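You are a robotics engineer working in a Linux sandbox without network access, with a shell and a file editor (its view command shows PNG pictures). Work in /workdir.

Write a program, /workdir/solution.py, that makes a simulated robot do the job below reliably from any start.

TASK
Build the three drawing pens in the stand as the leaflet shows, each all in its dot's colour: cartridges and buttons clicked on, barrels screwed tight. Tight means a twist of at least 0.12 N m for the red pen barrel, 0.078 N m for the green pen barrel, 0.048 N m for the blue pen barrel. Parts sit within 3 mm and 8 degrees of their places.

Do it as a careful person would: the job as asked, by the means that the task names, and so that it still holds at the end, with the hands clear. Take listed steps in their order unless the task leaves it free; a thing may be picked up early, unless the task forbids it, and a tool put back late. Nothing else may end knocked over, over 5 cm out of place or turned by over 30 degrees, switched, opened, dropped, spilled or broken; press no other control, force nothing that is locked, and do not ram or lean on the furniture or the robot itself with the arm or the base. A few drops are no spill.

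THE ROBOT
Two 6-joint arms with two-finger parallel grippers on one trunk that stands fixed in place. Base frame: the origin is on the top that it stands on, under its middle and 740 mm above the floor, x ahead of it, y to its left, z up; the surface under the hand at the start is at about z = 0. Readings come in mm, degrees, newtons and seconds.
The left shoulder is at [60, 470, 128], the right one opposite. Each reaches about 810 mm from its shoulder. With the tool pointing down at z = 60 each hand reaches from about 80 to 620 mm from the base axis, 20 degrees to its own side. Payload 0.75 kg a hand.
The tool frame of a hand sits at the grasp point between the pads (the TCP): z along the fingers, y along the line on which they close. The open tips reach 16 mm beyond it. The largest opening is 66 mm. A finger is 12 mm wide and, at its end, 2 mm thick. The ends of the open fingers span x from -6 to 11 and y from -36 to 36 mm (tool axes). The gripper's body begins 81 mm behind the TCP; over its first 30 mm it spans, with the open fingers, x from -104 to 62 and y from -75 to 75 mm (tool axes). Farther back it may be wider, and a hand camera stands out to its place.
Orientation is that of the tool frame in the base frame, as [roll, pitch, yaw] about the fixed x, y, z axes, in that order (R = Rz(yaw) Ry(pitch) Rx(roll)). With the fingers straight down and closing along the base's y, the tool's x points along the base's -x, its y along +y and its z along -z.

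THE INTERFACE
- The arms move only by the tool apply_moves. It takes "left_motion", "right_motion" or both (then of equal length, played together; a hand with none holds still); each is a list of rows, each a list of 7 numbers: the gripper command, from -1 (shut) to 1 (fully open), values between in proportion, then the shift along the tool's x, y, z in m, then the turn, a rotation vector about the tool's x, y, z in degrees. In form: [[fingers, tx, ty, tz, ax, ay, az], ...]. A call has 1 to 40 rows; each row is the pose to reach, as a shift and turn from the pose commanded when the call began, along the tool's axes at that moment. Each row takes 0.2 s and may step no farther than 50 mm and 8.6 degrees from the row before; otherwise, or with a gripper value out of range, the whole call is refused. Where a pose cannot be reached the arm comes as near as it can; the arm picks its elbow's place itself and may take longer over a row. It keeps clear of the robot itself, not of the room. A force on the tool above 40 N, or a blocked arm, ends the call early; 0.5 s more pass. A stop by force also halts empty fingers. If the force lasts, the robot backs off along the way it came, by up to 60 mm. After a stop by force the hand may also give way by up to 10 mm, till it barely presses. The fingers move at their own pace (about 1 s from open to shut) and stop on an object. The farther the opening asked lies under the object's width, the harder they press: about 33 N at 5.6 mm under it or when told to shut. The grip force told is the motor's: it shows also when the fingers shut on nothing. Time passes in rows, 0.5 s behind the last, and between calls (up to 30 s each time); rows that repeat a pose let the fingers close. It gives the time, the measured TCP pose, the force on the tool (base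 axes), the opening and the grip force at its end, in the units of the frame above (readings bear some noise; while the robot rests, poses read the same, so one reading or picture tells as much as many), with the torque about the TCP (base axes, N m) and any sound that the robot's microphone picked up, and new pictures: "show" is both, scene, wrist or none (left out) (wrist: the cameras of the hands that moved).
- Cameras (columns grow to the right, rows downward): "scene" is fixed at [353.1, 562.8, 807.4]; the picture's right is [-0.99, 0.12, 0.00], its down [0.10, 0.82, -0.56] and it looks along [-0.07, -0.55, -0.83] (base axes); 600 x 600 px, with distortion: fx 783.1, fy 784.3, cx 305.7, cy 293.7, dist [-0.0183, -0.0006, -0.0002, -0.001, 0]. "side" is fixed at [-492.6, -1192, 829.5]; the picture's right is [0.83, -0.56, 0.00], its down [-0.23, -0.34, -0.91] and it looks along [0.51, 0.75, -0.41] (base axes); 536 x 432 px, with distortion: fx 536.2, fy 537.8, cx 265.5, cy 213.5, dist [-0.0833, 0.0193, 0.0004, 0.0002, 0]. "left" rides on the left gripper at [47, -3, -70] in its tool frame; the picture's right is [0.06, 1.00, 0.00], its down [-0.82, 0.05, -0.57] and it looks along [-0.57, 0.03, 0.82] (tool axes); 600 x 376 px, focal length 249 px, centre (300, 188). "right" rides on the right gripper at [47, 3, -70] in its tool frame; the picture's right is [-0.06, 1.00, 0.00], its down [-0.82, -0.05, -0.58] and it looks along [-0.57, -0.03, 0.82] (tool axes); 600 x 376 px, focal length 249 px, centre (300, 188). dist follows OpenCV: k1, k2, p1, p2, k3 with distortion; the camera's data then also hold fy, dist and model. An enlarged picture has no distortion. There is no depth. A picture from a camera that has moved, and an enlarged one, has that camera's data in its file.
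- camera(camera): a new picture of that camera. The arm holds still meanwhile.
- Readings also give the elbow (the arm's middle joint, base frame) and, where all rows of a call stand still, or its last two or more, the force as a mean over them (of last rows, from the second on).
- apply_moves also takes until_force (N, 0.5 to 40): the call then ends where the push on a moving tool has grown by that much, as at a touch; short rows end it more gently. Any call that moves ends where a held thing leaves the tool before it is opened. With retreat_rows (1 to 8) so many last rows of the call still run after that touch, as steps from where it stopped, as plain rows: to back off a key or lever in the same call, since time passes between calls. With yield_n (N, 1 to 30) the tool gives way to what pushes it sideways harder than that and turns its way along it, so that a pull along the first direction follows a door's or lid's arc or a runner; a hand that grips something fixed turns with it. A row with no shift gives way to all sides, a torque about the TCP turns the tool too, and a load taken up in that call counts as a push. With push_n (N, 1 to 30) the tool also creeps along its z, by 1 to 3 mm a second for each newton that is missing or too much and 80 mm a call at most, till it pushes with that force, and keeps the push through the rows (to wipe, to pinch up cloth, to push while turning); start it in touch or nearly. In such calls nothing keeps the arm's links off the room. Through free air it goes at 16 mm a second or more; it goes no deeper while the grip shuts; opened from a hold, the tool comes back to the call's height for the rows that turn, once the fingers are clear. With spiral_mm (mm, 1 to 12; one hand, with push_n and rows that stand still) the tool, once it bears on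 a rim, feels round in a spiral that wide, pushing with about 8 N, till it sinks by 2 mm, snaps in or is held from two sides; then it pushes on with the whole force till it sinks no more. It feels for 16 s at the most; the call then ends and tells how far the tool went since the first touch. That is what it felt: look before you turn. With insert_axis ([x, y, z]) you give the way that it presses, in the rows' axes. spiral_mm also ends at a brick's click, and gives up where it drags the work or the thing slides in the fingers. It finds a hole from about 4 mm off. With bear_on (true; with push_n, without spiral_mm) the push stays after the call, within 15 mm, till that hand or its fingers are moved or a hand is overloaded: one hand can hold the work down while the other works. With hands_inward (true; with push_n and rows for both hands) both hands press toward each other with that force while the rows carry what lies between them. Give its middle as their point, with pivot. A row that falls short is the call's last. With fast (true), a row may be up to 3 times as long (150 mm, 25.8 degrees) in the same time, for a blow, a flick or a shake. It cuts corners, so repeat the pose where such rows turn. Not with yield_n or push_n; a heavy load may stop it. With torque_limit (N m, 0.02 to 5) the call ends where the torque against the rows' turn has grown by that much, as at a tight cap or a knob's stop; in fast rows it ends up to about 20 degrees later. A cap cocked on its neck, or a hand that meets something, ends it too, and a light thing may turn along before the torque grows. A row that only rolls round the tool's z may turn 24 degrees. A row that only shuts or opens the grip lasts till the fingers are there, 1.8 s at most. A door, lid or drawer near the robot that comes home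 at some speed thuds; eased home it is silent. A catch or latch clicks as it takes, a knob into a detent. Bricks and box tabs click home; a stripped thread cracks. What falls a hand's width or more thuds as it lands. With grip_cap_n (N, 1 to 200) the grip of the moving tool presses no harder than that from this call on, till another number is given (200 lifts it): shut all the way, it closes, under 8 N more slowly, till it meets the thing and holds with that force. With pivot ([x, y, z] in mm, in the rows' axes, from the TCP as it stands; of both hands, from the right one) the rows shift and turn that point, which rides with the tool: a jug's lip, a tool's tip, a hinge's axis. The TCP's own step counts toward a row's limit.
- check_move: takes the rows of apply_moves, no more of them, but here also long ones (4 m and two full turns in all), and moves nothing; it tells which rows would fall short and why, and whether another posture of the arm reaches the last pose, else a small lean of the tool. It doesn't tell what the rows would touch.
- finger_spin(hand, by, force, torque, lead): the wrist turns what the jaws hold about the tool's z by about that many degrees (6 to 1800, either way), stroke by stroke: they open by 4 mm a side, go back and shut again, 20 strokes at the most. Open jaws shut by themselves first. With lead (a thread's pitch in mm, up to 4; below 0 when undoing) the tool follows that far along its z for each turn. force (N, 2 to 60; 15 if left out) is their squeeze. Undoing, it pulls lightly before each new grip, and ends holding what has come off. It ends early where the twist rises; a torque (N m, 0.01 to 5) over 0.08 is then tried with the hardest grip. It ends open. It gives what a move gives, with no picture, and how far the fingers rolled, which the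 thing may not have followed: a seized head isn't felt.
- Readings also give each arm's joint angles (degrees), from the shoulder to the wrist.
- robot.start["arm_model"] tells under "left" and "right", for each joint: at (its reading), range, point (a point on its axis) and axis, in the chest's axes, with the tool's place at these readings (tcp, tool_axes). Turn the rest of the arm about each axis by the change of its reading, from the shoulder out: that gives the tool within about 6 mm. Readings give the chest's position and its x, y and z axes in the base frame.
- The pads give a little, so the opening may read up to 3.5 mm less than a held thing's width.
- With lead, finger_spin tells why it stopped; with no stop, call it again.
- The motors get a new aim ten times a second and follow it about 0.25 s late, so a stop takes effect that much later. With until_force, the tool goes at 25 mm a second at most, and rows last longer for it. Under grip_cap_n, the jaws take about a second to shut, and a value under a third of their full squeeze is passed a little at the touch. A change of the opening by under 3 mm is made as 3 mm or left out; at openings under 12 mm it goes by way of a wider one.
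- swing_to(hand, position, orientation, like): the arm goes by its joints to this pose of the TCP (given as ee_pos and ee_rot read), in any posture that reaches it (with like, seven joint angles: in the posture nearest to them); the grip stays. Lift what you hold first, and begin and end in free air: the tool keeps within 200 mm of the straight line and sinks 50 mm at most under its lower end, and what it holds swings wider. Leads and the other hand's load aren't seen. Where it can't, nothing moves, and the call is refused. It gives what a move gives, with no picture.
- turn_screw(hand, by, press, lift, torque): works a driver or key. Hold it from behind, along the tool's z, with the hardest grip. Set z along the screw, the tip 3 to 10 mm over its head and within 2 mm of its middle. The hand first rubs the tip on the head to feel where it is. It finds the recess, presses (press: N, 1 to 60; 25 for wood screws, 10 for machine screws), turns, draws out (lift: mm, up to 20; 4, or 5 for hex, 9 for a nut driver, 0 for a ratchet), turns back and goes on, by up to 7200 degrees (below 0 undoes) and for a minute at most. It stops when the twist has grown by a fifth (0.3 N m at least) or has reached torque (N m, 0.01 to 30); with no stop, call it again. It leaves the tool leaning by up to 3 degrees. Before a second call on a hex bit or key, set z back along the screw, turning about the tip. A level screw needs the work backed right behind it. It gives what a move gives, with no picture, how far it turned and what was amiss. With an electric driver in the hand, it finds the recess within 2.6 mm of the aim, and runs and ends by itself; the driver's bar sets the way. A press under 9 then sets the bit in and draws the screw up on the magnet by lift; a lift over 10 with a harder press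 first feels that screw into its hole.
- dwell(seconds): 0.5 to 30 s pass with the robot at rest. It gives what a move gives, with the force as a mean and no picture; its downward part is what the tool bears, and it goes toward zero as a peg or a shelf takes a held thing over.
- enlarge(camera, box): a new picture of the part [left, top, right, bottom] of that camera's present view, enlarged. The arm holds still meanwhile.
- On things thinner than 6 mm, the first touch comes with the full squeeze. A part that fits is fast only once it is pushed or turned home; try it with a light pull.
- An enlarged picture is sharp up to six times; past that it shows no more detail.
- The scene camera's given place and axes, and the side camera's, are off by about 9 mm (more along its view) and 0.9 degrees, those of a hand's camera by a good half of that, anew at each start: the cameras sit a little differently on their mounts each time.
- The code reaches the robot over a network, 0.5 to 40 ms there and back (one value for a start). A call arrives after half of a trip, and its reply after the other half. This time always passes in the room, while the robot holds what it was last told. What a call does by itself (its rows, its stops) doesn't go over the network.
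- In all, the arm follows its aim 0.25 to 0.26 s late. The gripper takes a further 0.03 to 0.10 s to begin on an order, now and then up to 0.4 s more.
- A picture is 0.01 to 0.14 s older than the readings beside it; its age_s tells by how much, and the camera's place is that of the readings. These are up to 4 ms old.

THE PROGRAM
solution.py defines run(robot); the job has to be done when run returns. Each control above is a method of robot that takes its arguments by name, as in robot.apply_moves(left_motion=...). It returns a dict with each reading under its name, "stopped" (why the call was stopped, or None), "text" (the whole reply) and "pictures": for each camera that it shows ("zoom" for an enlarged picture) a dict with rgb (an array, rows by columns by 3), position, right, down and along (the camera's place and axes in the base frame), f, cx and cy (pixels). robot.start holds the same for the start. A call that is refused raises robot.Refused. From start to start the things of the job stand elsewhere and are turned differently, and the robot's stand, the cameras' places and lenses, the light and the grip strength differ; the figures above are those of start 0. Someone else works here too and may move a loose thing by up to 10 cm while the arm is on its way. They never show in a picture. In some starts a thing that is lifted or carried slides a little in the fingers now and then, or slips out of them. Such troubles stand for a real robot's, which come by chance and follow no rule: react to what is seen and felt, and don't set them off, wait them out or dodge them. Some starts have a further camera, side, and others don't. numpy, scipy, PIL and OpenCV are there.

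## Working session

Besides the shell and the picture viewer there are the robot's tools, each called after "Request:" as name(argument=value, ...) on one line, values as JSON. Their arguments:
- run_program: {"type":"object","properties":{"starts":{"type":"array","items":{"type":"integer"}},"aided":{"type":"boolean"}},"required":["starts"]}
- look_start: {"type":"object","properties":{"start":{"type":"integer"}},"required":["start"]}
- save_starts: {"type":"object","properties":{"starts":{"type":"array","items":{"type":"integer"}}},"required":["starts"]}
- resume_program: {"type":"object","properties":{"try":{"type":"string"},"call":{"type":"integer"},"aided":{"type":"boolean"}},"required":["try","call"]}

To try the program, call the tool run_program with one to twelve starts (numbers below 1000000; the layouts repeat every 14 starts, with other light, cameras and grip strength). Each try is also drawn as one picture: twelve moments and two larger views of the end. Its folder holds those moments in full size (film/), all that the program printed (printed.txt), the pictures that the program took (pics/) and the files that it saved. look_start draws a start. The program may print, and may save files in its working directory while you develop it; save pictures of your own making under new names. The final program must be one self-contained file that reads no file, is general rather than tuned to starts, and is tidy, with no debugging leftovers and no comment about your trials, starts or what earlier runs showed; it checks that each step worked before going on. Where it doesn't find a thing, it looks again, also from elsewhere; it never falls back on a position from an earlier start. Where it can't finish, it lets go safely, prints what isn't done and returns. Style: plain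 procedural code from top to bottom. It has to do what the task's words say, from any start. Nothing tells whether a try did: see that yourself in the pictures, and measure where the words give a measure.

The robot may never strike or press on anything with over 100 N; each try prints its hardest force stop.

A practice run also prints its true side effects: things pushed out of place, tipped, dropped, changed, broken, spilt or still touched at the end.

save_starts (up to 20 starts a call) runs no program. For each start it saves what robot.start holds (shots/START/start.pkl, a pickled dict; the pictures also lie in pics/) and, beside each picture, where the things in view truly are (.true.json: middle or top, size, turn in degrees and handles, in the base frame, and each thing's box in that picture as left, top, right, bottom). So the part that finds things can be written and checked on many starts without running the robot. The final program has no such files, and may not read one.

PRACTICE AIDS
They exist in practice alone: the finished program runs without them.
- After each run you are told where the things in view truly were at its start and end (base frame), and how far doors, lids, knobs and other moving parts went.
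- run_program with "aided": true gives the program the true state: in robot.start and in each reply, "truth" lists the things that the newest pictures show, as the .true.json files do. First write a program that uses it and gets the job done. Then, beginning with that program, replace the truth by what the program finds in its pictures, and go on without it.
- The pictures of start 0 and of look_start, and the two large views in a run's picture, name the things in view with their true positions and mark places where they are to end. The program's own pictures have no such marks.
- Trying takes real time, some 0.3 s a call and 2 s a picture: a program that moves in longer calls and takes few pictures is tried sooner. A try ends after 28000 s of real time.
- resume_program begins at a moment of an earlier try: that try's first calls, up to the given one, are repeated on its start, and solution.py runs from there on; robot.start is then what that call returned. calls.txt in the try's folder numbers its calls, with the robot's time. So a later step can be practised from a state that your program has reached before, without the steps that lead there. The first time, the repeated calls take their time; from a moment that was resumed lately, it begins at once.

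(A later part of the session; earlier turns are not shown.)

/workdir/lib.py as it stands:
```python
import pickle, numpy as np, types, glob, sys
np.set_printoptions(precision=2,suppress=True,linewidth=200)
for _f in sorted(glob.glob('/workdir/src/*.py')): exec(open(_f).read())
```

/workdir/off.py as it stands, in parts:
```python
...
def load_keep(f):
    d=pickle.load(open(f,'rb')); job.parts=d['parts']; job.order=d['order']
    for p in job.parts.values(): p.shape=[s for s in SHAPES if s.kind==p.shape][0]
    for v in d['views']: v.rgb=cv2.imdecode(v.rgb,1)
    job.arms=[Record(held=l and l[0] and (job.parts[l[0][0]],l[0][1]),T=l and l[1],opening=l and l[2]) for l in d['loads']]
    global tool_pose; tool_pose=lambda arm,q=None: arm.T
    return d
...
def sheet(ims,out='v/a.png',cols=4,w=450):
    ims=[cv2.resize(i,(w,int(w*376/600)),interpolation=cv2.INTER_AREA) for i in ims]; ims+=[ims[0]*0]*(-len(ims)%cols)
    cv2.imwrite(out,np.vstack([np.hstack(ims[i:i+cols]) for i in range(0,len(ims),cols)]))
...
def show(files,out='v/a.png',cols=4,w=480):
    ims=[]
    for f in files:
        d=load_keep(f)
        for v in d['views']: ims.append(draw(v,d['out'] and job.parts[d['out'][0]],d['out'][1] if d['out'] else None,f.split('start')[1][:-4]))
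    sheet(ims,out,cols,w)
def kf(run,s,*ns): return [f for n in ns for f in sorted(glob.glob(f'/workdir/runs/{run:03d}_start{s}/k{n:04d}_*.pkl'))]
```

```bash
cd /workdir && cat exp/hooks.py exp/full.py off.py build.sh
```

```text
# ======== development hooks
import pickle as _pk, time as _tm, traceback as _tb, os as _os
np.set_printoptions(precision=2,suppress=True,linewidth=200)
def _log(*a):
    with open('log.txt','a') as f: print(*a,file=f)
def dbg(*a): _log('[%d t%.0f]'%(job.robot.n,job.robot.t),*a)
class _Rec:
    def __init__(s,robot): s._r=robot; s.start=robot.start; s.Refused=robot.Refused; s.n=0; s.last=robot.start; s.t=0; s.truth={}
    def __getattr__(s,name):
        def f(**k):
            s.n+=1
            try: r=getattr(s._r,name)(**k)
            except s.Refused as e: _log('   [%d REFUSED]'%s.n,e,''.join(_tb.format_stack(limit=6))); raise
            s.t=r.get('time_s',s.t)
            if r.get('pictures') and 'truth' in r: s.truth={t['name']:t for t in r['truth']}
            if 'time_s' in r: s.last=r
            extra=[l[:150] for l in r['text'].split('\n') if not l.startswith(('left_','right_','chest','time_s','left joints','right joints','stopped in')) and name!='enlarge']
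            if extra or r['stopped']: _log('   [%d t%.0f %s]'%(s.n,s.t,name),(r['stopped'] or '')[:110],extra)
            return r
        return f
def slim(view): return view and Record(**{**view.__dict__,'layers':{},'rgb':cv2.imencode('.png',view.rgb)[1]})
def save_state(tag):
    for p in job.parts.values():
        if p.view is not None: p.view.layers={}
    _pk.dump({k:v for k,v in job.__dict__.items() if k!='robot'},open('state_%s.pkl'%tag,'wb'))
def load_state(robot,path):
    job.__dict__.update(_pk.load(open(path,'rb'))); job.robot=_Rec(robot)
    for p in job.parts.values(): p.shape=[s for s in SHAPES if s.kind==p.shape.kind][0]
def keep(tag,**k):
    _pk.dump(dict(k,parts={n:Record(**{**p.__dict__,'shape':p.shape.kind,'view':None}) for n,p in job.parts.items()},order=job.order,
                  loads=[(a.held and ((a.held[0].colour,a.held[0].shape.kind),a.held[1]),tool_pose(a),a.opening) for a in job.arms],truth=job.robot.truth),open('k%04d_%s.pkl'%(job.robot.n,tag),'wb'))
def brief(fit):
    if not hasattr(fit,'part'): return 'nothing'
    P=fit.pose; return '%s o %s mid %s ax %s head %.0f sc %.0f sh %s shift %s%s'%(fit.part.name,np.round(P[:3,3],1),np.round(middle_of(fit.part.shape,P),1),np.round(P[:2,2]*57.3,1),bearing(P[:3,2]),fit.score,fit.shares,np.round(fit.shifts.ravel(),1),'' if fit.whole else ' cut')
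def _key(p): return (p.colour,p.shape.kind)
def _wrap(name,after=None,before=None):
    f=globals()[name]
    def g(*a,**k):
        if before: before(*a,**k)
        t=_tm.process_time()
        try: r=f(*a,**k)
        except Setback as e:
            if not hasattr(e,'told'): e.told=1; dbg('SETBACK in',name,e)
            raise
        if after: after(r,_tm.process_time()-t,*a,**k)
        return r
    globals()[name]=g
def _rest(r,t,views,guesses):
    keep('rest%d'%len(views),views=[slim(v) for v in views],guesses=[(_key(p),g) for p,g in guesses],out=hasattr(r,'part') and (_key(r.part),r.pose)); dbg('  rest',brief(r))
def _pen(r,t,part,views,guess,play):
    keep('pen',views=[slim(v) for v in views],part=_key(part),guess=guess,play=play,out=hasattr(r,'part') and (_key(r.part),r.pose)); dbg('  pen',brief(r),[v.doubt for v in views])
def _hand(r,t,arm,views):
    keep('hand',views=[slim(v) for v in views],arm=job.arms.index(arm),out=hasattr(r,'part') and (_key(r.part),r.pose))
    dbg('  hand',brief(r),hasattr(r,'pose') and np.round(six_of(inv(tool_pose(arm)@arm.held[1])@r.pose),1),'open',arm.opening)
_wrap('fit_resting',_rest); _wrap('fit_in_pen',_pen); _wrap('fit_in_hand',_hand)
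_wrap('plan_move',lambda p,t,part: dbg('plan',part.name,p.arm.side,'final' if p.final else 'DETOUR','merit %.1f'%p.merit,'tilt %.0f'%angle_between(-p.grip[:3,2],np.array([0,0,1.])),'q',np.round(joints_for(p.arm,p.place@p.grip,-9)),'cpu %.1f'%t))
_wrap('pick_up',lambda p,t,part: dbg('picked',p.arm.opening))
_wrap('put_down',lambda r,t,arm,place: dbg('put down',place[:3,3]))
_wrap('post_watcher',lambda r,t,arm,pts,posts: dbg('  post',posts[-1],'dist %.0f'%norm(carry(tool_pose(other_arm(arm)),other_arm(arm).mount[:3,3])-np.mean(pts,axis=0)),'cpu %.1f'%t))
def _rel(arm,place): P=tool_pose(arm)@arm.held[1]; return np.round(P[:3,3]-place[:3,3],1),np.round(P[:2,2]*57.3,1)
_n0=[0]
_wrap('peck',lambda r,t,arm,place: dbg('  peck','IN' if r else 'rim','n',job.robot.n-_n0[0],*_rel(arm,place)),lambda *a:_n0.__setitem__(0,job.robot.n))
_wrap('press_home',lambda r,t,arm,place: dbg('  press',r,'n',job.robot.n-_n0[0],*_rel(arm,place)),lambda *a:_n0.__setitem__(0,job.robot.n))
_wrap('inspect',lambda r,t,arm,part: dbg('  inspect %.1f'%r))
_wrap('grip_barrel',lambda r,t,arm,part: dbg('  grip',arm.side,arm.opening,tool_pose(arm)[:3,3]))
_wrap('roll_by',lambda r,t,arm,angle,step,**o: step<10 and dbg('    roll %.0f q6 %.1f lag %.2f Mz %.2f open %.1f'%(angle,arm.q[5],arm.aim[5]-arm.q[5],arm.twist,arm.opening),tool_pose(arm)[:3,3]))
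_wrap('tighten',lambda r,t,arm,w: dbg('  tighten %.3f wanted %.3f'%(r,w)))
_wrap('learn_arm',lambda r,t,arm: dbg(arm.side,len(arm.sightings),arm.errors))
_wrap('search',lambda r,t: dbg('searched, missing',[p.name for p in missing()]))
_wrap('finish',lambda r,t,part: dbg('DONE',part.name),lambda part:(save_state('%04d'%job.robot.n),dbg('BEGIN',part.name)))
_wrap('clear_hand',None,lambda arm: dbg('clear hand',arm.side))
_wrap('get_ready'); _wrap('park')
_run=run
def run(robot): _run(_Rec(robot))
def carry_on():
    for shape, _, colour in itertools.product(SHAPES, range(5), COLOURS):
        part = job.parts[colour, shape.kind]
        if not part.done and (shape is NIB or part_below(part).done):
            attempt(finish, part)
    for arm in job.arms: attempt(park, arm)
    print([part.name for part in job.parts.values() if not part.done])

exec(open('/workdir/lib.py').read())
import json,time,os
NM={"nib unit":"nib unit","cartridge":"ink cartridge","barrel":"pen barrel","button":"end button"}
def stand_of(s): s%=14; return np.array([295 if s in(1,5,13) else 345,90 if s==8 else 40,0.])
def truth_of(s): return {t['name']:t for f in glob.glob(f'/workdir/shots/{s%14}/pics/*.true.json') for t in json.load(open(f))['things']}
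def load_layout(s):
    st=pickle.load(open(f'/workdir/shots/{s}/start.pkl','rb')); job.robot=types.SimpleNamespace(start=st)
    T=truth_of(s); S=stand_of(s); job.stand=frame(S); job.parts={}; job.order=COLOURS
    job.arms=[make_arm(x) for x in('left','right')]
    for a in job.arms: apply_errors(a,np.zeros(18))
    for sh in SHAPES:
        for c in COLOURS:
            t=T.get(c+' '+NM[sh.kind]); P=None
            if t:
                C=np.array(t['centre'])-S
                if t['tilt']>45: P=frame(C,(0,0,t['yaw']+180))@pitch(180-t['tilt'] if t['tilt']!=90 else 90)@frame((0,0,-(sh.low+sh.high)/2)); P[2,3]+=-0.5*(sh is NIB)
                else: P=frame((C[0],C[1],t['foot_top_z'][0]))
            job.parts[c,sh.kind]=Record(shape=sh,colour=c,name=c+' '+sh.kind,pose=P,truth=t,last_seen=None,begun=False,done=False,shifted=False,seated=False,view=None)
def load_job(path):
    job.__dict__.update(pickle.load(open(path,'rb')))
    for p in job.parts.values(): p.shape=[s for s in SHAPES if s.kind==p.shape.kind][0]
def load_keep(f):
    d=pickle.load(open(f,'rb')); job.parts=d['parts']; job.order=d['order']
    for p in job.parts.values(): p.shape=[s for s in SHAPES if s.kind==p.shape][0]
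    for v in d['views']: v.rgb=cv2.imdecode(v.rgb,1)
    job.arms=[Record(held=l and l[0] and (job.parts[l[0][0]],l[0][1]),T=l and l[1],opening=l and l[2]) for l in d['loads']]
    global tool_pose; tool_pose=lambda arm,q=None: arm.T
    return d
def draw(view,part,pose,text=''):
    im=np.ascontiguousarray(view.rgb[...,::-1])
    if pose is not None:
        loads=[b for a in job.arms if a.held is not None and a.held[0] is not part for b in boxes_round(a.held[0].shape,a.T@a.held[1])]
        solids=np.vstack([box_planes(obstacles([o for o in job.parts.values() if o is part or (o.begun and o.colour==part.colour and o.shape.seat<part.shape.seat)])),view.hands]+([box_planes(stack(loads))] if loads else []))
        for skin,pts,n in outline(part.shape,pose,view):
            if len(pts):
                W=carry(pose,pts); hid=blocked(view.pose[:3,3],W,solids)
                for p,h in zip(project(view,W),hid): cv2.circle(im,(int((p[0]-.5)*16),int((p[1]-.5)*16)),20,(128,128,128) if h else (255,255,0),-1,cv2.LINE_AA,4)
    cv2.putText(im,text,(4,370),0,.55,(0,0,0),3); cv2.putText(im,text,(4,370),0,.55,(0,255,255),1); return im
def sheet(ims,out='v/a.png',cols=4,w=450):
    ims=[cv2.resize(i,(w,int(w*376/600)),interpolation=cv2.INTER_AREA) for i in ims]; ims+=[ims[0]*0]*(-len(ims)%cols)
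    cv2.imwrite(out,np.vstack([np.hstack(ims[i:i+cols]) for i in range(0,len(ims),cols)]))
def brief(fit):
    if not hasattr(fit,'part'): return 'nothing'
    P=fit.pose; return '%s mid %s head %.0f tilt %.0f score %.0f share %.2f'%(fit.part.name,np.round(middle_of(fit.part.shape,P),1),bearing(P[:3,2]),angle_between(P[:3,2],np.array([0,0,1.])),fit.score,fit.share)

def show(files,out='v/a.png',cols=4,w=480):
    ims=[]
    for f in files:
        d=load_keep(f)
        for v in d['views']: ims.append(draw(v,d['out'] and job.parts[d['out'][0]],d['out'][1] if d['out'] else None,f.split('start')[1][:-4]))
    sheet(ims,out,cols,w)
def kf(run,s,*ns): return [f for n in ns for f in sorted(glob.glob(f'/workdir/runs/{run:03d}_start{s}/k{n:04d}_*.pkl'))]
#!/bin/bash
cd /workdir; if [ -z "$1" ]; then cat src/*.py > solution.py; else cat src/*.py exp/hooks.py "$@" > solution.py; fi; python3 -m py_compile solution.py
```

```bash
cd /workdir && cut -c1-200 runs/029_start1/log.txt | head -150
```

```text
[27 t94] left 7 [ 0.06 -0.04  0.04  0.24 -0.49  2.46  2.6  -2.39 -0.19  0.03 -0.05  0.13  5.77 -0.5  -8.08 -0.15 -0.53 -0.17]
[49 t185] right 7 [ 0.06 -0.39  0.14  0.38  0.2   1.95 10.49 -2.49 -0.3  -0.05  0.21  0.14 -1.3  -1.11 -9.46  0.26  0.09 -0.06]
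[53 t200]   rest red button o [  92.1 -282.7   12.6] mid [  92.1 -282.7   20.1] ax [-0.4 -0.3] head -144 sc 106 sh [0.95] shift [-0.  0.]
[54 t200]   rest red barrel o [  50.2 -170.3   16.5] mid [  50.1 -170.1   54.5] ax [-0.1  0.2] head 123 sc 69 sh [0.79] shift [-0.  0.]
[55 t200]   rest green nib unit o [125.3 -10.6  19.9] mid [130.9  -1.1  19.5] ax [29.3 49.2] head 59 sc 91 sh [0.78] shift [-0.  0.]
[56 t200]   rest green barrel o [  49.9 -225.4   16.1] mid [  49.9 -225.2   54.1] ax [0.  0.2] head 90 sc 60 sh [0.7] shift [0. 0.]
[57 t200]   rest green button o [ 71.1 -74.2  12.2] mid [ 71.  -74.2  19.7] ax [-0.4  0.1] head 158 sc 58 sh [0.92] shift [0. 0.]
[58 t200]   rest blue barrel o [  49.7 -279.6   16.4] mid [  49.8 -279.7   54.4] ax [ 0.1 -0.1] head -48 sc 125 sh [0.81] shift [-0.  0.]
[59 t200]   rest blue button o [ -89.9 -152.1   12.1] mid [ -89.9 -152.1   19.6] ax [-0.1 -0. ] head -164 sc 48 sh [0.84] shift [-0.  0.]
[63 t214]   rest red nib unit o [ 87.1 211.6  19.4] mid [ 97.7 214.4  19. ] ax [55.3 14.8] head 15 sc 89 sh [0.78] shift [ 0. -0.]
[64 t214]   rest green cartridge o [ 50.  279.7  15.7] mid [ 49.9 279.7  43.7] ax [-0.1  0. ] head 157 sc 55 sh [0.88] shift [ 0. -0.]
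[71 t243]   rest blue cartridge o [ 50.3 224.7  15.7] mid [ 50.3 224.8  43.7] ax [-0.1  0.1] head 134 sc 61 sh [0.85] shift [ 0. -0.]
[78 t266]   rest red cartridge o [ 50.8 170.1  15.7] mid [ 50.8 170.1  43.7] ax [-0.1 -0. ] head -161 sc 81 sh [0.92] shift [ 0.  -0.3]
[79 t266]   rest blue nib unit o [ 49.2 351.8   7. ] mid [ 40.  357.7   7.3] ax [-48.2  31. ] head 147 sc 66 sh [0.76] shift [ 0.1 -0.1]
[79 t266] searched, missing []
[79 t266] BEGIN red nib unit
[79 t266] plan red nib unit left DETOUR merit -2.1 tilt 90 q [ -69.   19.  104.   -0.   57. -112.] cpu 0.5
[83 t282]   rest red nib unit o [ 86.8 211.8  19.2] mid [ 97.3 214.9  18.9] ax [55.  16.1] head 16 sc 154 sh [0.71 0.82] shift [-0.  -0.   0.5  0.6]
[91 t291] picked 15.8
[99 t309] put down [-86.57  57.07  19.5 ]
[99 t309] plan red nib unit left final merit -1.6 tilt 45 q [-38.  33.  85. -42.  84. -57.] cpu 0.0
[102 t313]   rest red nib unit o [-87.   56.4  18.9] mid [-95.5  49.5  19. ] ax [-44.6 -36. ] head -141 sc 13 sh [0.44] shift [0. 0.]
[104 t314]   rest red nib unit o [-105.6   41.1   19.8] mid [-97.1  48.   19.4] ax [44.5 36.1] head 39 sc 10 sh [0.43] shift [ 0. -0.]
[107 t324]   rest red nib unit o [-88.1  56.   19.6] mid [-96.5  48.9  19.4] ax [-43.8 -37. ] head -140 sc 91 sh [0.85] shift [ 0. -0.]
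[107 t324] searched, missing []
[107 t324] plan red nib unit left final merit -1.6 tilt 45 q [-38.  33.  85. -42.  84. -57.] cpu 0.0
[110 t334]   rest red nib unit o [-88.1  55.7  19.4] mid [-96.5  48.6  19.4] ax [-43.9 -36.8] head -140 sc 71 sh [0.39 0.84] shift [-0.   0.   0.  -0.2]
[110 t334]   rest red nib unit o [-87.5  56.   19.1] mid [-96.   49.   19.3] ax [-44.3 -36.3] head -141 sc 12 sh [0.43] shift [ 0. -0.]
[112 t335]   rest red nib unit o [-106.1   40.8   19.5] mid [-97.6  47.7  19.4] ax [44.3 36.3] head 39 sc 10 sh [0.43] shift [-0.   0.1]
[115 t345]   rest red nib unit o [-88.1  56.   19.7] mid [-96.5  48.9  19.4] ax [-43.7 -37. ] head -140 sc 91 sh [0.85] shift [ 0. -0.]
[115 t345] searched, missing []
[115 t345] plan red nib unit left final merit -1.6 tilt 45 q [-38.  33.  85. -42.  84. -57.] cpu 0.0
[118 t355]   rest red nib unit o [-88.1  55.6  19.6] mid [-96.5  48.5  19.5] ax [-43.8 -36.9] head -140 sc 78 sh [0.43 0.84] shift [-0.   0.   0.1 -0.4]
[118 t355]   rest red nib unit o [-87.9  55.6  19.5] mid [-96.4  48.6  19.5] ax [-44.3 -36.3] head -141 sc 13 sh [0.44] shift [-0.  0.]
[120 t357]   rest red nib unit o [-88.   55.6  19.4] mid [-96.5  48.6  19.5] ax [-44.1 -36.6] head -140 sc 11 sh [0.42] shift [-0.   0.1]
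[123 t367]   rest red nib unit o [-88.1  56.   19.7] mid [-96.4  48.8  19.3] ax [-43.6 -37.1] head -140 sc 84 sh [0.83] shift [ 0. -0.]
[123 t367] searched, missing []
[123 t367] plan red nib unit left final merit -1.6 tilt 45 q [-38.  33.  85. -42.  84. -57.] cpu 0.0
[126 t377]   rest red nib unit o [-88.2  55.6  19.6] mid [-96.6  48.5  19.5] ax [-44.  -36.7] head -140 sc 75 sh [0.43 0.82] shift [-0.   0.   0.2 -0.3]
[126 t377]   rest red nib unit o [-106.1   40.8   19.4] mid [-97.6  47.7  19.4] ax [44.3 36.4] head 39 sc 13 sh [0.46] shift [-0.  0.]
[128 t378]   rest red nib unit o [-86.9  56.8  19. ] mid [-95.   49.3  19.3] ax [-42.2 -38.7] head -138 sc 6 sh [0.34] shift [ 0.  -0.3]
[131 t389]   rest red nib unit o [-88.1  56.   19.7] mid [-96.5  48.8  19.3] ax [-43.6 -37.1] head -140 sc 90 sh [0.85] shift [ 0. -0.]
[131 t389] searched, missing []
[131 t389] plan red nib unit left final merit -1.6 tilt 45 q [-38.  33.  85. -42.  84. -57.] cpu 0.0
[135 t400]   rest red nib unit o [-87.4  56.4  19.3] mid [-95.9  49.4  19.5] ax [-44.4 -36.2] head -141 sc 76 sh [0.49 0.77] shift [-0.   0.  -0.9  0.4]
[135 t400]   rest red nib unit o [-87.   56.6  19.1] mid [-95.6  49.7  19.2] ax [-44.8 -35.8] head -141 sc 18 sh [0.5] shift [ 0. -0.]
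[137 t402]   rest red nib unit o [-107.    44.3   19.3] mid [-97.5  49.9  19.3] ax [49.5 28.9] head 30 sc 4 sh [0.31] shift [-0. -0.]
[137 t402] SETBACK in pick_up the red nib unit does not stay where it was seen
[137 t402] clear hand left
[139 t404] clear hand right
[140 t405] BEGIN green nib unit
[140 t405] plan green nib unit right DETOUR merit -2.4 tilt 120 q [ 86.  36.  80. -30.  46.  62.] cpu 0.6
[145 t423]   rest green nib unit o [125.6 -11.6  19.9] mid [131.2  -2.2  19.4] ax [29.3 49.2] head 59 sc 33 sh [0.03 0.77] shift [-0.  -0.  -1.   0.8]
[145 t423]   rest green nib unit o [111.1  77.7  19.6] mid [114.1  67.1  19.6] ax [ 15.6 -55.1] head -74 sc 3 sh [0.45] shift [0. 0.] cut
[149 t431]   rest red nib unit o [-88.   55.7  19.3] mid [-96.5  48.8  19.3] ax [-44.4 -36.2] head -141 sc 99 sh [0.86] shift [ 0. -0.]
[152 t435]   rest green nib unit o [108.3  76.5  19.6] mid [114.   67.1  19.6] ax [ 29.7 -49. ] head -59 sc 127 sh [0.89] shift [-0. -0.]
[152 t435] searched, missing []
[152 t435] plan green nib unit left DETOUR merit -1.7 tilt 90 q [-72.  27.  91.  -0.  63.  65.] cpu 0.5
[156 t451]   rest green nib unit o [108.2  76.1  19.5] mid [113.9  66.7  19.3] ax [ 29.7 -49. ] head -59 sc 170 sh [0.7  0.88] shift [-0.  -0.  -0.5 -0.2]
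[166 t461] picked 15.8
[172 t471] put down [-86.57   7.07  19.5 ]
[172 t471] plan green nib unit left final merit -1.6 tilt 45 q [-77.  41.  72.  42.  86.  60.] cpu 0.0
[176 t481]   rest green nib unit o [-86.6   8.5  19.3] mid [-95.    1.4  19.4] ax [-43.9 -36.9] head -140 sc 16 sh [0.48] shift [-0.  0.]
[178 t482]   rest green nib unit o [-90.6   6.4  19.5] mid [-79.8   8.4  19.7] ax [56.3 10.4] head 10 sc 1 sh [0.21] shift [-0.  0.]
[179 t482]   rest green nib unit o [-88.2   8.   20.2] mid [-95.1  -0.5  19.9] ax [-36.1 -44.5] head -129 sc 5 sh [0.32] shift [0.  0.1]
[185 t503]   rest green nib unit o [-87.3   7.9  19.7] mid [-95.8   0.8  19.3] ax [-43.8 -36.9] head -140 sc 79 sh [0.82] shift [ 0. -0.]
[185 t503] searched, missing []
[185 t503] plan green nib unit left final merit -1.7 tilt 50 q [-79.  43.  71.  46.  89.  58.] cpu 0.0
[190 t522]   rest green nib unit o [-86.7   8.4  19.4] mid [-95.1   1.3  19.4] ax [-43.8 -36.9] head -140 sc 70 sh [0.48 0.76] shift [-0.   0.  -0.6  0.6]
[190 t522]   rest green nib unit o [-86.5   8.5  19.4] mid [-95.    1.4  19.4] ax [-44.  -36.7] head -140 sc 15 sh [0.47] shift [-0. -0.]
[192 t524]   rest green nib unit o [-93.1   5.1  19.5] mid [-82.5   8.1  19.5] ax [55.1 15.6] head 16 sc 1 sh [0.22] shift [-0. -0.]
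[197 t543]   rest green nib unit o [-87.4   7.8  19.8] mid [-95.8   0.8  19.4] ax [-43.8 -36.9] head -140 sc 77 sh [0.82] shift [ 0. -0.]
[197 t543] searched, missing []
[197 t543] plan green nib unit left final merit -1.7 tilt 50 q [-79.  43.  71.  46.  89.  58.] cpu 0.0
[203 t563]   rest green nib unit o [-86.7   8.2  19.8] mid [-95.1   1.1  19.4] ax [-43.8 -36.9] head -140 sc 72 sh [0.44 0.82] shift [ 0.  -0.  -0.6  0.4]
[203 t563]   rest green nib unit o [-86.4   8.5  19.3] mid [-94.8   1.5  19.3] ax [-44.  -36.7] head -140 sc 17 sh [0.49] shift [-0. -0.]
[205 t565]   rest green nib unit o [-73.6  13.4  19.7] mid [-83.6   8.9  19.7] ax [-52.3 -23.5] head -156 sc 2 sh [0.22] shift [-0.  0.]
[206 t565]   rest green nib unit o [-87.1   8.9  19.6] mid [-94.2   0.5  19.6] ax [-36.9 -43.9] head -130 sc 5 sh [0.32] shift [0. 0.]
[211 t584]   rest green nib unit o [-87.4   7.8  19.8] mid [-95.8   0.7  19.4] ax [-43.8 -36.9] head -140 sc 77 sh [0.82] shift [ 0. -0.]
[211 t584] searched, missing []
[211 t584] plan green nib unit left final merit -1.7 tilt 50 q [-79.  43.  71.  46.  89.  58.] cpu 0.0
[216 t603]   rest green nib unit o [-86.5   8.4  19.4] mid [-94.9   1.3  19.3] ax [-43.8 -36.9] head -140 sc 72 sh [0.46 0.79] shift [-0.   0.  -0.8  0.6]
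[216 t603]   rest green nib unit o [-86.4   8.4  19.4] mid [-94.9   1.3  19.4] ax [-43.9 -36.8] head -140 sc 13 sh [0.45] shift [-0. -0.]
[218 t605]   rest green nib unit o [-93.2   4.9  19.6] mid [-82.6   7.9  19.5] ax [55.1 15.8] head 16 sc 1 sh [0.22] shift [-0. -0.]
[223 t625]   rest green nib unit o [-87.4   7.8  19.8] mid [-95.8   0.7  19.4] ax [-43.8 -36.9] head -140 sc 77 sh [0.82] shift [ 0. -0.]
[223 t625] searched, missing []
[223 t625] plan green nib unit left final merit -1.7 tilt 50 q [-79.  43.  71.  46.  89.  58.] cpu 0.0
[229 t644]   rest green nib unit o [-86.7   8.2  19.7] mid [-95.1   1.1  19.4] ax [-43.8 -36.9] head -140 sc 77 sh [0.46 0.82] shift [ 0.  -0.  -0.6  0.4]
[229 t644]   rest green nib unit o [-86.4   8.4  19.3] mid [-94.9   1.3  19.4] ax [-43.9 -36.9] head -140 sc 15 sh [0.47] shift [-0.  0.]
[231 t646]   rest green nib unit o [-90.7   6.1  19.4] mid [-79.9   8.4  19.7] ax [56.  12.1] head 12 sc 1 sh [0.21] shift [-0.  0.]
[231 t646] SETBACK in pick_up the green nib unit does not stay where it was seen
[231 t646] clear hand left
[233 t649] clear hand right
[234 t650] BEGIN blue nib unit
[234 t650] plan blue nib unit left final merit -4.4 tilt 50 q [-76.  26. 102.  72.  36.  76.] cpu 0.0
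[238 t663]   rest blue nib unit o [ 49.3 351.4   6.9] mid [ 40.1 357.4   7.2] ax [-48.   31.3] head 147 sc 64 sh [0.41 0.78] shift [-0.1 -0.   0.3  0.1]
[238 t663]   rest blue nib unit o [ 49.1 351.4   7.1] mid [ 40.  357.5   7.2] ax [-47.7  31.8] head 146 sc 11 sh [0.41] shift [-0. -0.]
[240 t665]   rest blue nib unit o [ 52.5 344.7   7.6] mid [ 43.4 350.8   7.7] ax [-47.9  31.5] head 147 sc 2 sh [0.24] shift [-0.   0.2]
[243 t675]   rest green nib unit o [-87.6   8.1  19.7] mid [-95.7   0.8  19.3] ax [-42.5 -38.3] head -138 sc 74 sh [0.8] shift [ 0. -0.]
[246 t681]   rest blue nib unit o [ 49.  351.4   7. ] mid [ 39.8 357.3   7.3] ax [-48.2  31. ] head 147 sc 67 sh [0.77] shift [ 0.1 -0. ]
[246 t681] searched, missing []
[246 t681] plan blue nib unit left final merit -4.4 tilt 50 q [-76.  26. 102.  72.  36.  76.] cpu 0.0
[249 t687]   rest blue nib unit o [ 49.2 351.3   7.1] mid [ 40.  357.4   7.3] ax [-47.9  31.4] head 147 sc 61 sh [0.42 0.76] shift [-0.  -0.   0.2 -0.1]
[249 t687]   rest blue nib unit o [ 49.2 351.2   7. ] mid [ 40.1 357.3   7.2] ax [-47.7  31.8] head 146 sc 12 sh [0.43] shift [ 0. -0.]
[251 t689]   rest blue nib unit o [ 34.7 356.5   7.6] mid [ 43.9 350.5   7.6] ax [ 47.8 -31.5] head -33 sc 2 sh [0.26] shift [-0.   0.1]
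[254 t698]   rest blue nib unit o [ 48.9 351.1   7.3] mid [ 39.7 357.2   7.2] ax [-47.8  31.7] head 146 sc 60 sh [0.72] shift [-0. -0.]
[254 t698] searched, missing []
[254 t698] plan blue nib unit left final merit -4.5 tilt 50 q [-76.  26. 102.  72.  36.  76.] cpu 0.0
[257 t705]   rest blue nib unit o [ 49.5 351.1   6.7] mid [ 40.4 357.2   6.7] ax [-47.7  31.7] head 146 sc 59 sh [0.41 0.7 ] shift [ 0.  -0.  -0.1  0.7]
[257 t705]   rest blue nib unit o [ 49.4 351.2   6.8] mid [ 40.2 357.3   6.9] ax [-47.7  31.7] head 146 sc 11 sh [0.41] shift [-0. -0.]
[259 t707]   rest blue nib unit o [ 34.7 356.3   7.5] mid [ 43.9 350.1   7.4] ax [ 47.6 -31.9] head -34 sc 2 sh [0.26] shift [ 0.  -0.3]
[262 t715]   rest blue nib unit o [ 48.7 351.4   7.4] mid [ 39.5 357.4   7.3] ax [-47.8  31.7] head 146 sc 56 sh [0.7] shift [-0. -0.]
[262 t715] searched, missing []
[262 t715] plan blue nib unit left final merit -4.5 tilt 50 q [-76.  26. 102.  72.  36.  76.] cpu 0.0
[265 t723]   rest blue nib unit o [ 49.1 351.3   6.7] mid [ 39.9 357.3   6.8] ax [-47.8  31.6] head 146 sc 58 sh [0.42 0.69] shift [ 0.  -0.  -0.2  0.4]
[265 t723]   rest blue nib unit o [ 49.  351.3   6.8] mid [ 39.8 357.4   6.9] ax [-47.7  31.7] head 146 sc 10 sh [0.41] shift [ 0. -0.]
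[267 t725]   rest blue nib unit o [ 34.1 356.8   7.5] mid [ 43.3 350.7   7.5] ax [ 47.6 -31.9] head -34 sc 2 sh [0.25] shift [ 0.  -0.2]
[270 t734]   rest blue nib unit o [ 48.6 351.    7.3] mid [ 39.5 357.1   7.3] ax [-47.8  31.6] head 147 sc 60 sh [0.72] shift [-0. -0.]
[270 t734] searched, missing []
[270 t734] plan blue nib unit left final merit -4.5 tilt 50 q [-76.  26. 102.  72.  36.  76.] cpu 0.0
[273 t741]   rest blue nib unit o [ 49.2 351.    6.7] mid [ 40.1 357.1   6.8] ax [-47.7  31.8] head 146 sc 62 sh [0.41 0.72] shift [-0.  -0.  -0.   0.7]
[273 t741]   rest blue nib unit o [ 49.  351.1   6.9] mid [ 39.9 357.3   7. ] ax [-47.6  32. ] head 146 sc 10 sh [0.41] shift [ 0. -0.]
[275 t743]   rest blue nib unit o [ 34.  356.6   7.5] mid [ 43.1 350.5   7.4] ax [ 47.5 -32.1] head -34 sc 2 sh [0.26] shift [ 0.  -0.3]
[275 t743] SETBACK in pick_up the blue nib unit does not stay where it was seen
[275 t743] clear hand left
[277 t746] clear hand right
[278 t747] BEGIN red nib unit
[278 t747] plan red nib unit left final merit -1.6 tilt 45 q [-38.  33.  85. -41.  84. -58.] cpu 0.0
[282 t758]   rest red nib unit o [-87.4  56.3  19.3] mid [-95.9  49.4  19.3] ax [-44.7 -35.9] head -141 sc 94 sh [0.47 0.86] shift [-0.   0.   0.9 -0. ]
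[282 t758]   rest red nib unit o [-105.2   42.1   19.6] mid [-96.6  48.9  19.3] ax [44.9 35.6] head 38 sc 14 sh [0.49] shift [ 0. -0.]
[284 t760]   rest red nib unit o [-101.9   41.2   19.5] mid [-94.3  49.2  19.1] ax [39.6 41.3] head 46 sc 7 sh [0.38] shift [-0.  -0.6]
[287 t767]   rest red nib unit o [-87.9  55.8  19.5] mid [-96.4  48.9  19.3] ax [-44.6 -36. ] head -141 sc 101 sh [0.82] shift [-0. -0.]
[290 t772]   rest blue nib unit o [ 48.3 351.7   7.5] mid [ 39.2 357.9   7.4] ax [-47.2  32.5] head 145 sc 84 sh [0.82] shift [-0.1 -0.1]
[290 t772] searched, missing []
[290 t772] plan red nib unit left final merit -1.6 tilt 45 q [-38.  33.  85. -41.  84. -58.] cpu 0.0
[293 t779]   rest red nib unit o [-87.2  56.3  19.4] mid [-95.8  49.4  19.3] ax [-44.5 -36.1] head -141 sc 93 sh [0.44 0.82] shift [-0.   0.1 -0.1 -1.2]
[293 t779]   rest red nib unit o [-104.9   42.1   19.6] mid [-96.3  49.   19.4] ax [44.8 35.7] head 39 sc 11 sh [0.45] shift [ 0. -0.]
[295 t781]   rest red nib unit o [-86.9  56.5  19.3] mid [-95.4  49.6  19.4] ax [-44.6 -35.9] head -141 sc 12 sh [0.43] shift [0.1 0.1]
[298 t791]   rest red nib unit o [-88.1  55.9  19.6] mid [-96.5  48.8  19.4] ax [-43.7 -37.1] head -140 sc 87 sh [0.84] shift [ 0. -0.]
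[298 t791] searched, missing []
[298 t791] plan red nib unit left final merit -1.6 tilt 45 q [-38.  33.  85. -41.  84. -58.] cpu 0.0
[301 t801]   rest red nib unit o [-88.1  55.9  19.7] mid [-96.5  48.9  19.5] ax [-43.9 -36.8] head -140 sc 69 sh [0.4  0.82] shift [-0.   0.1 -0.  -0. ]
[301 t801]   rest red nib unit o [-87.9  55.9  19.7] mid [-96.5  49.   19.5] ax [-44.5 -36.1] head -141 sc 13 sh [0.44] shift [0. 0.]
[303 t803]   rest red nib unit o [-88.7  56.   19.6] mid [-95.8  47.5  19.4] ax [-36.7 -44. ] head -130 sc 6 sh [0.34] shift [0.  0.4]
[306 t813]   rest red nib unit o [-88.1  56.   19.7] mid [-96.5  48.9  19.4] ax [-43.7 -37.1] head -140 sc 90 sh [0.85] shift [ 0. -0.]
[306 t813] searched, missing []
[306 t813] plan red nib unit left final merit -1.6 tilt 45 q [-38.  33.  85. -41.  84. -58.] cpu 0.0
[309 t823]   rest red nib unit o [-88.   56.   19.5] mid [-96.4  48.9  19.3] ax [-43.9 -36.8] head -140 sc 69 sh [0.39 0.83] shift [-0.   0.1 -0.1  0. ]
[309 t823]   rest red nib unit o [-105.9   41.1   19.4] mid [-97.4  48.1  19.4] ax [44.3 36.3] head 39 sc 12 sh [0.46] shift [0. 0.]
[311 t825]   rest red nib unit o [-103.8   41.3   19.4] mid [-95.7  48.8  19.2] ax [42.  38.9] head 43 sc 4 sh [0.33] shift [-0.  -0.4]
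```

```bash
cd /workdir && cat > t22.py <<'E'
exec(open('/workdir/off.py').read())
show(kf(29,1,102,110,176,238),cols=3,w=600)
E
python3 t22.py; ls runs/029_start1/k0102* runs/029_start1/k0110* runs/029_start1/k0238*
```

```text
runs/029_start1/k0102_rest1.pkl
runs/029_start1/k0110_rest1.pkl
runs/029_start1/k0110_rest2.pkl
runs/029_start1/k0238_rest1.pkl
runs/029_start1/k0238_rest2.pkl
```

View /workdir/v/a.png

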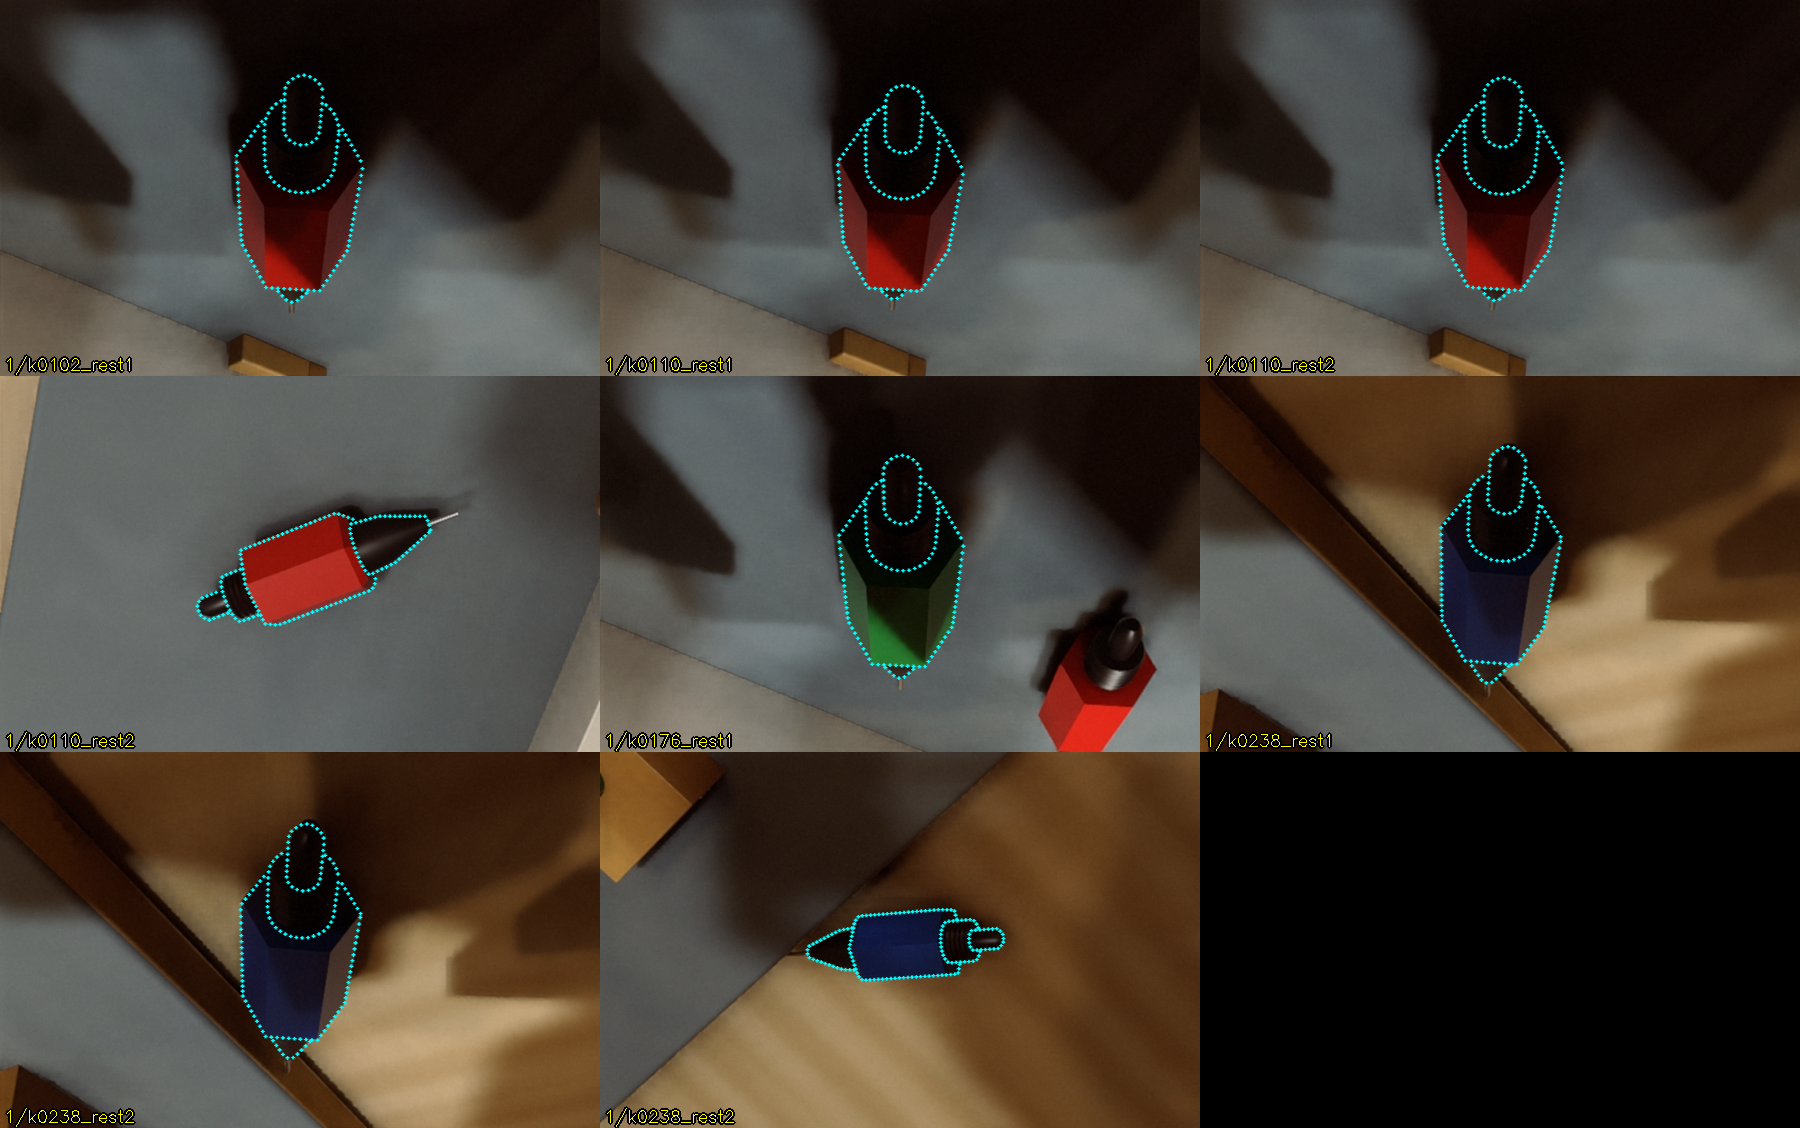

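```bash
cd /workdir && cat > t22.py <<'E'
exec(open('/workdir/off.py').read())
ims=[]
for f in kf(29,1,102,176,238)[:3]:
    d=load_keep(f); v=d['views'][0]
    im=v.rgb[...,::-1].astype(np.float32)
    ims.append(np.clip(im*6,0,255).astype(np.uint8))
    print(v.rgb[100:104,240:250].tolist()[0], v.rgb[60:120,380:440].std((0,1)), v.rgb[60:120,380:440].mean((0,1)))
sheet(ims,'v/a.png',3,600)
E
python3 t22.py; cat bench3.py
```

```text
[[18, 9, 7], [15, 8, 5], [13, 6, 4], [12, 5, 3], [11, 5, 3], [11, 5, 3], [8, 2, 0], [9, 3, 1], [7, 2, 1], [8, 3, 1]] [2.08 1.56 1.37] [14.58  5.48  2.96]
[[10, 4, 4], [9, 3, 2], [10, 3, 2], [12, 4, 3], [11, 5, 3], [11, 5, 3], [11, 4, 3], [11, 4, 3], [11, 5, 3], [12, 6, 3]] [16.32 19.79 21.16] [54.5  49.21 46.24]
[[70, 40, 16], [70, 40, 17], [69, 39, 17], [71, 41, 17], [71, 41, 17], [70, 40, 17], [67, 39, 16], [64, 37, 14], [65, 36, 14], [65, 36, 15]] [3.74 3.09 1.79] [46.09 22.55  8.32]
exec(open('/workdir/off.py').read())
R=sum((pickle.load(open(f'res{k}.pkl','rb')) for k in (0,1)),[]); S={s.kind:s for s in SHAPES}
good={};bad=[]
for r in R:
    s,f,col,kind,k2,Q,score,share,P=r; sh=S[kind]
    if k2==kind:
        e=norm(middle_of(sh,P)-middle_of(sh,Q)); a=angle_between(P[:3,2],Q[:3,2])
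    if k2==kind and e<2.5 and a<8: good.setdefault((kind),[]).append((share,score,e,a))
    else: bad.append(r+((e,a) if k2==kind else (-1,-1)))
for k,g in good.items(): g=np.array(g); print(k,len(g),'share',np.percentile(g[:,0],[0,10,50,90]),'score',np.percentile(g[:,1],[0,10,50]),'err',np.percentile(g[:,2:],[50,90],axis=0).T.ravel())
bad.sort(key=lambda r:-r[7]); print(len(bad),'bad'); ims=[]
for s,f,col,kind,k2,Q,score,share,P,e,a in bad[:16]:
    d=load_keep(f)
    for p in job.parts.values(): p.pose=None
    ims.append(draw(d['views'][0],job.parts[col,k2 or kind],Q,f'{s} {f[-13:-9]} {kind[:4]}>{(k2 or "")[:4]} {share:.2f} {score:.0f} e{e:.1f} a{a:.0f}'))
sheet(ims,cols=4,w=400)
```

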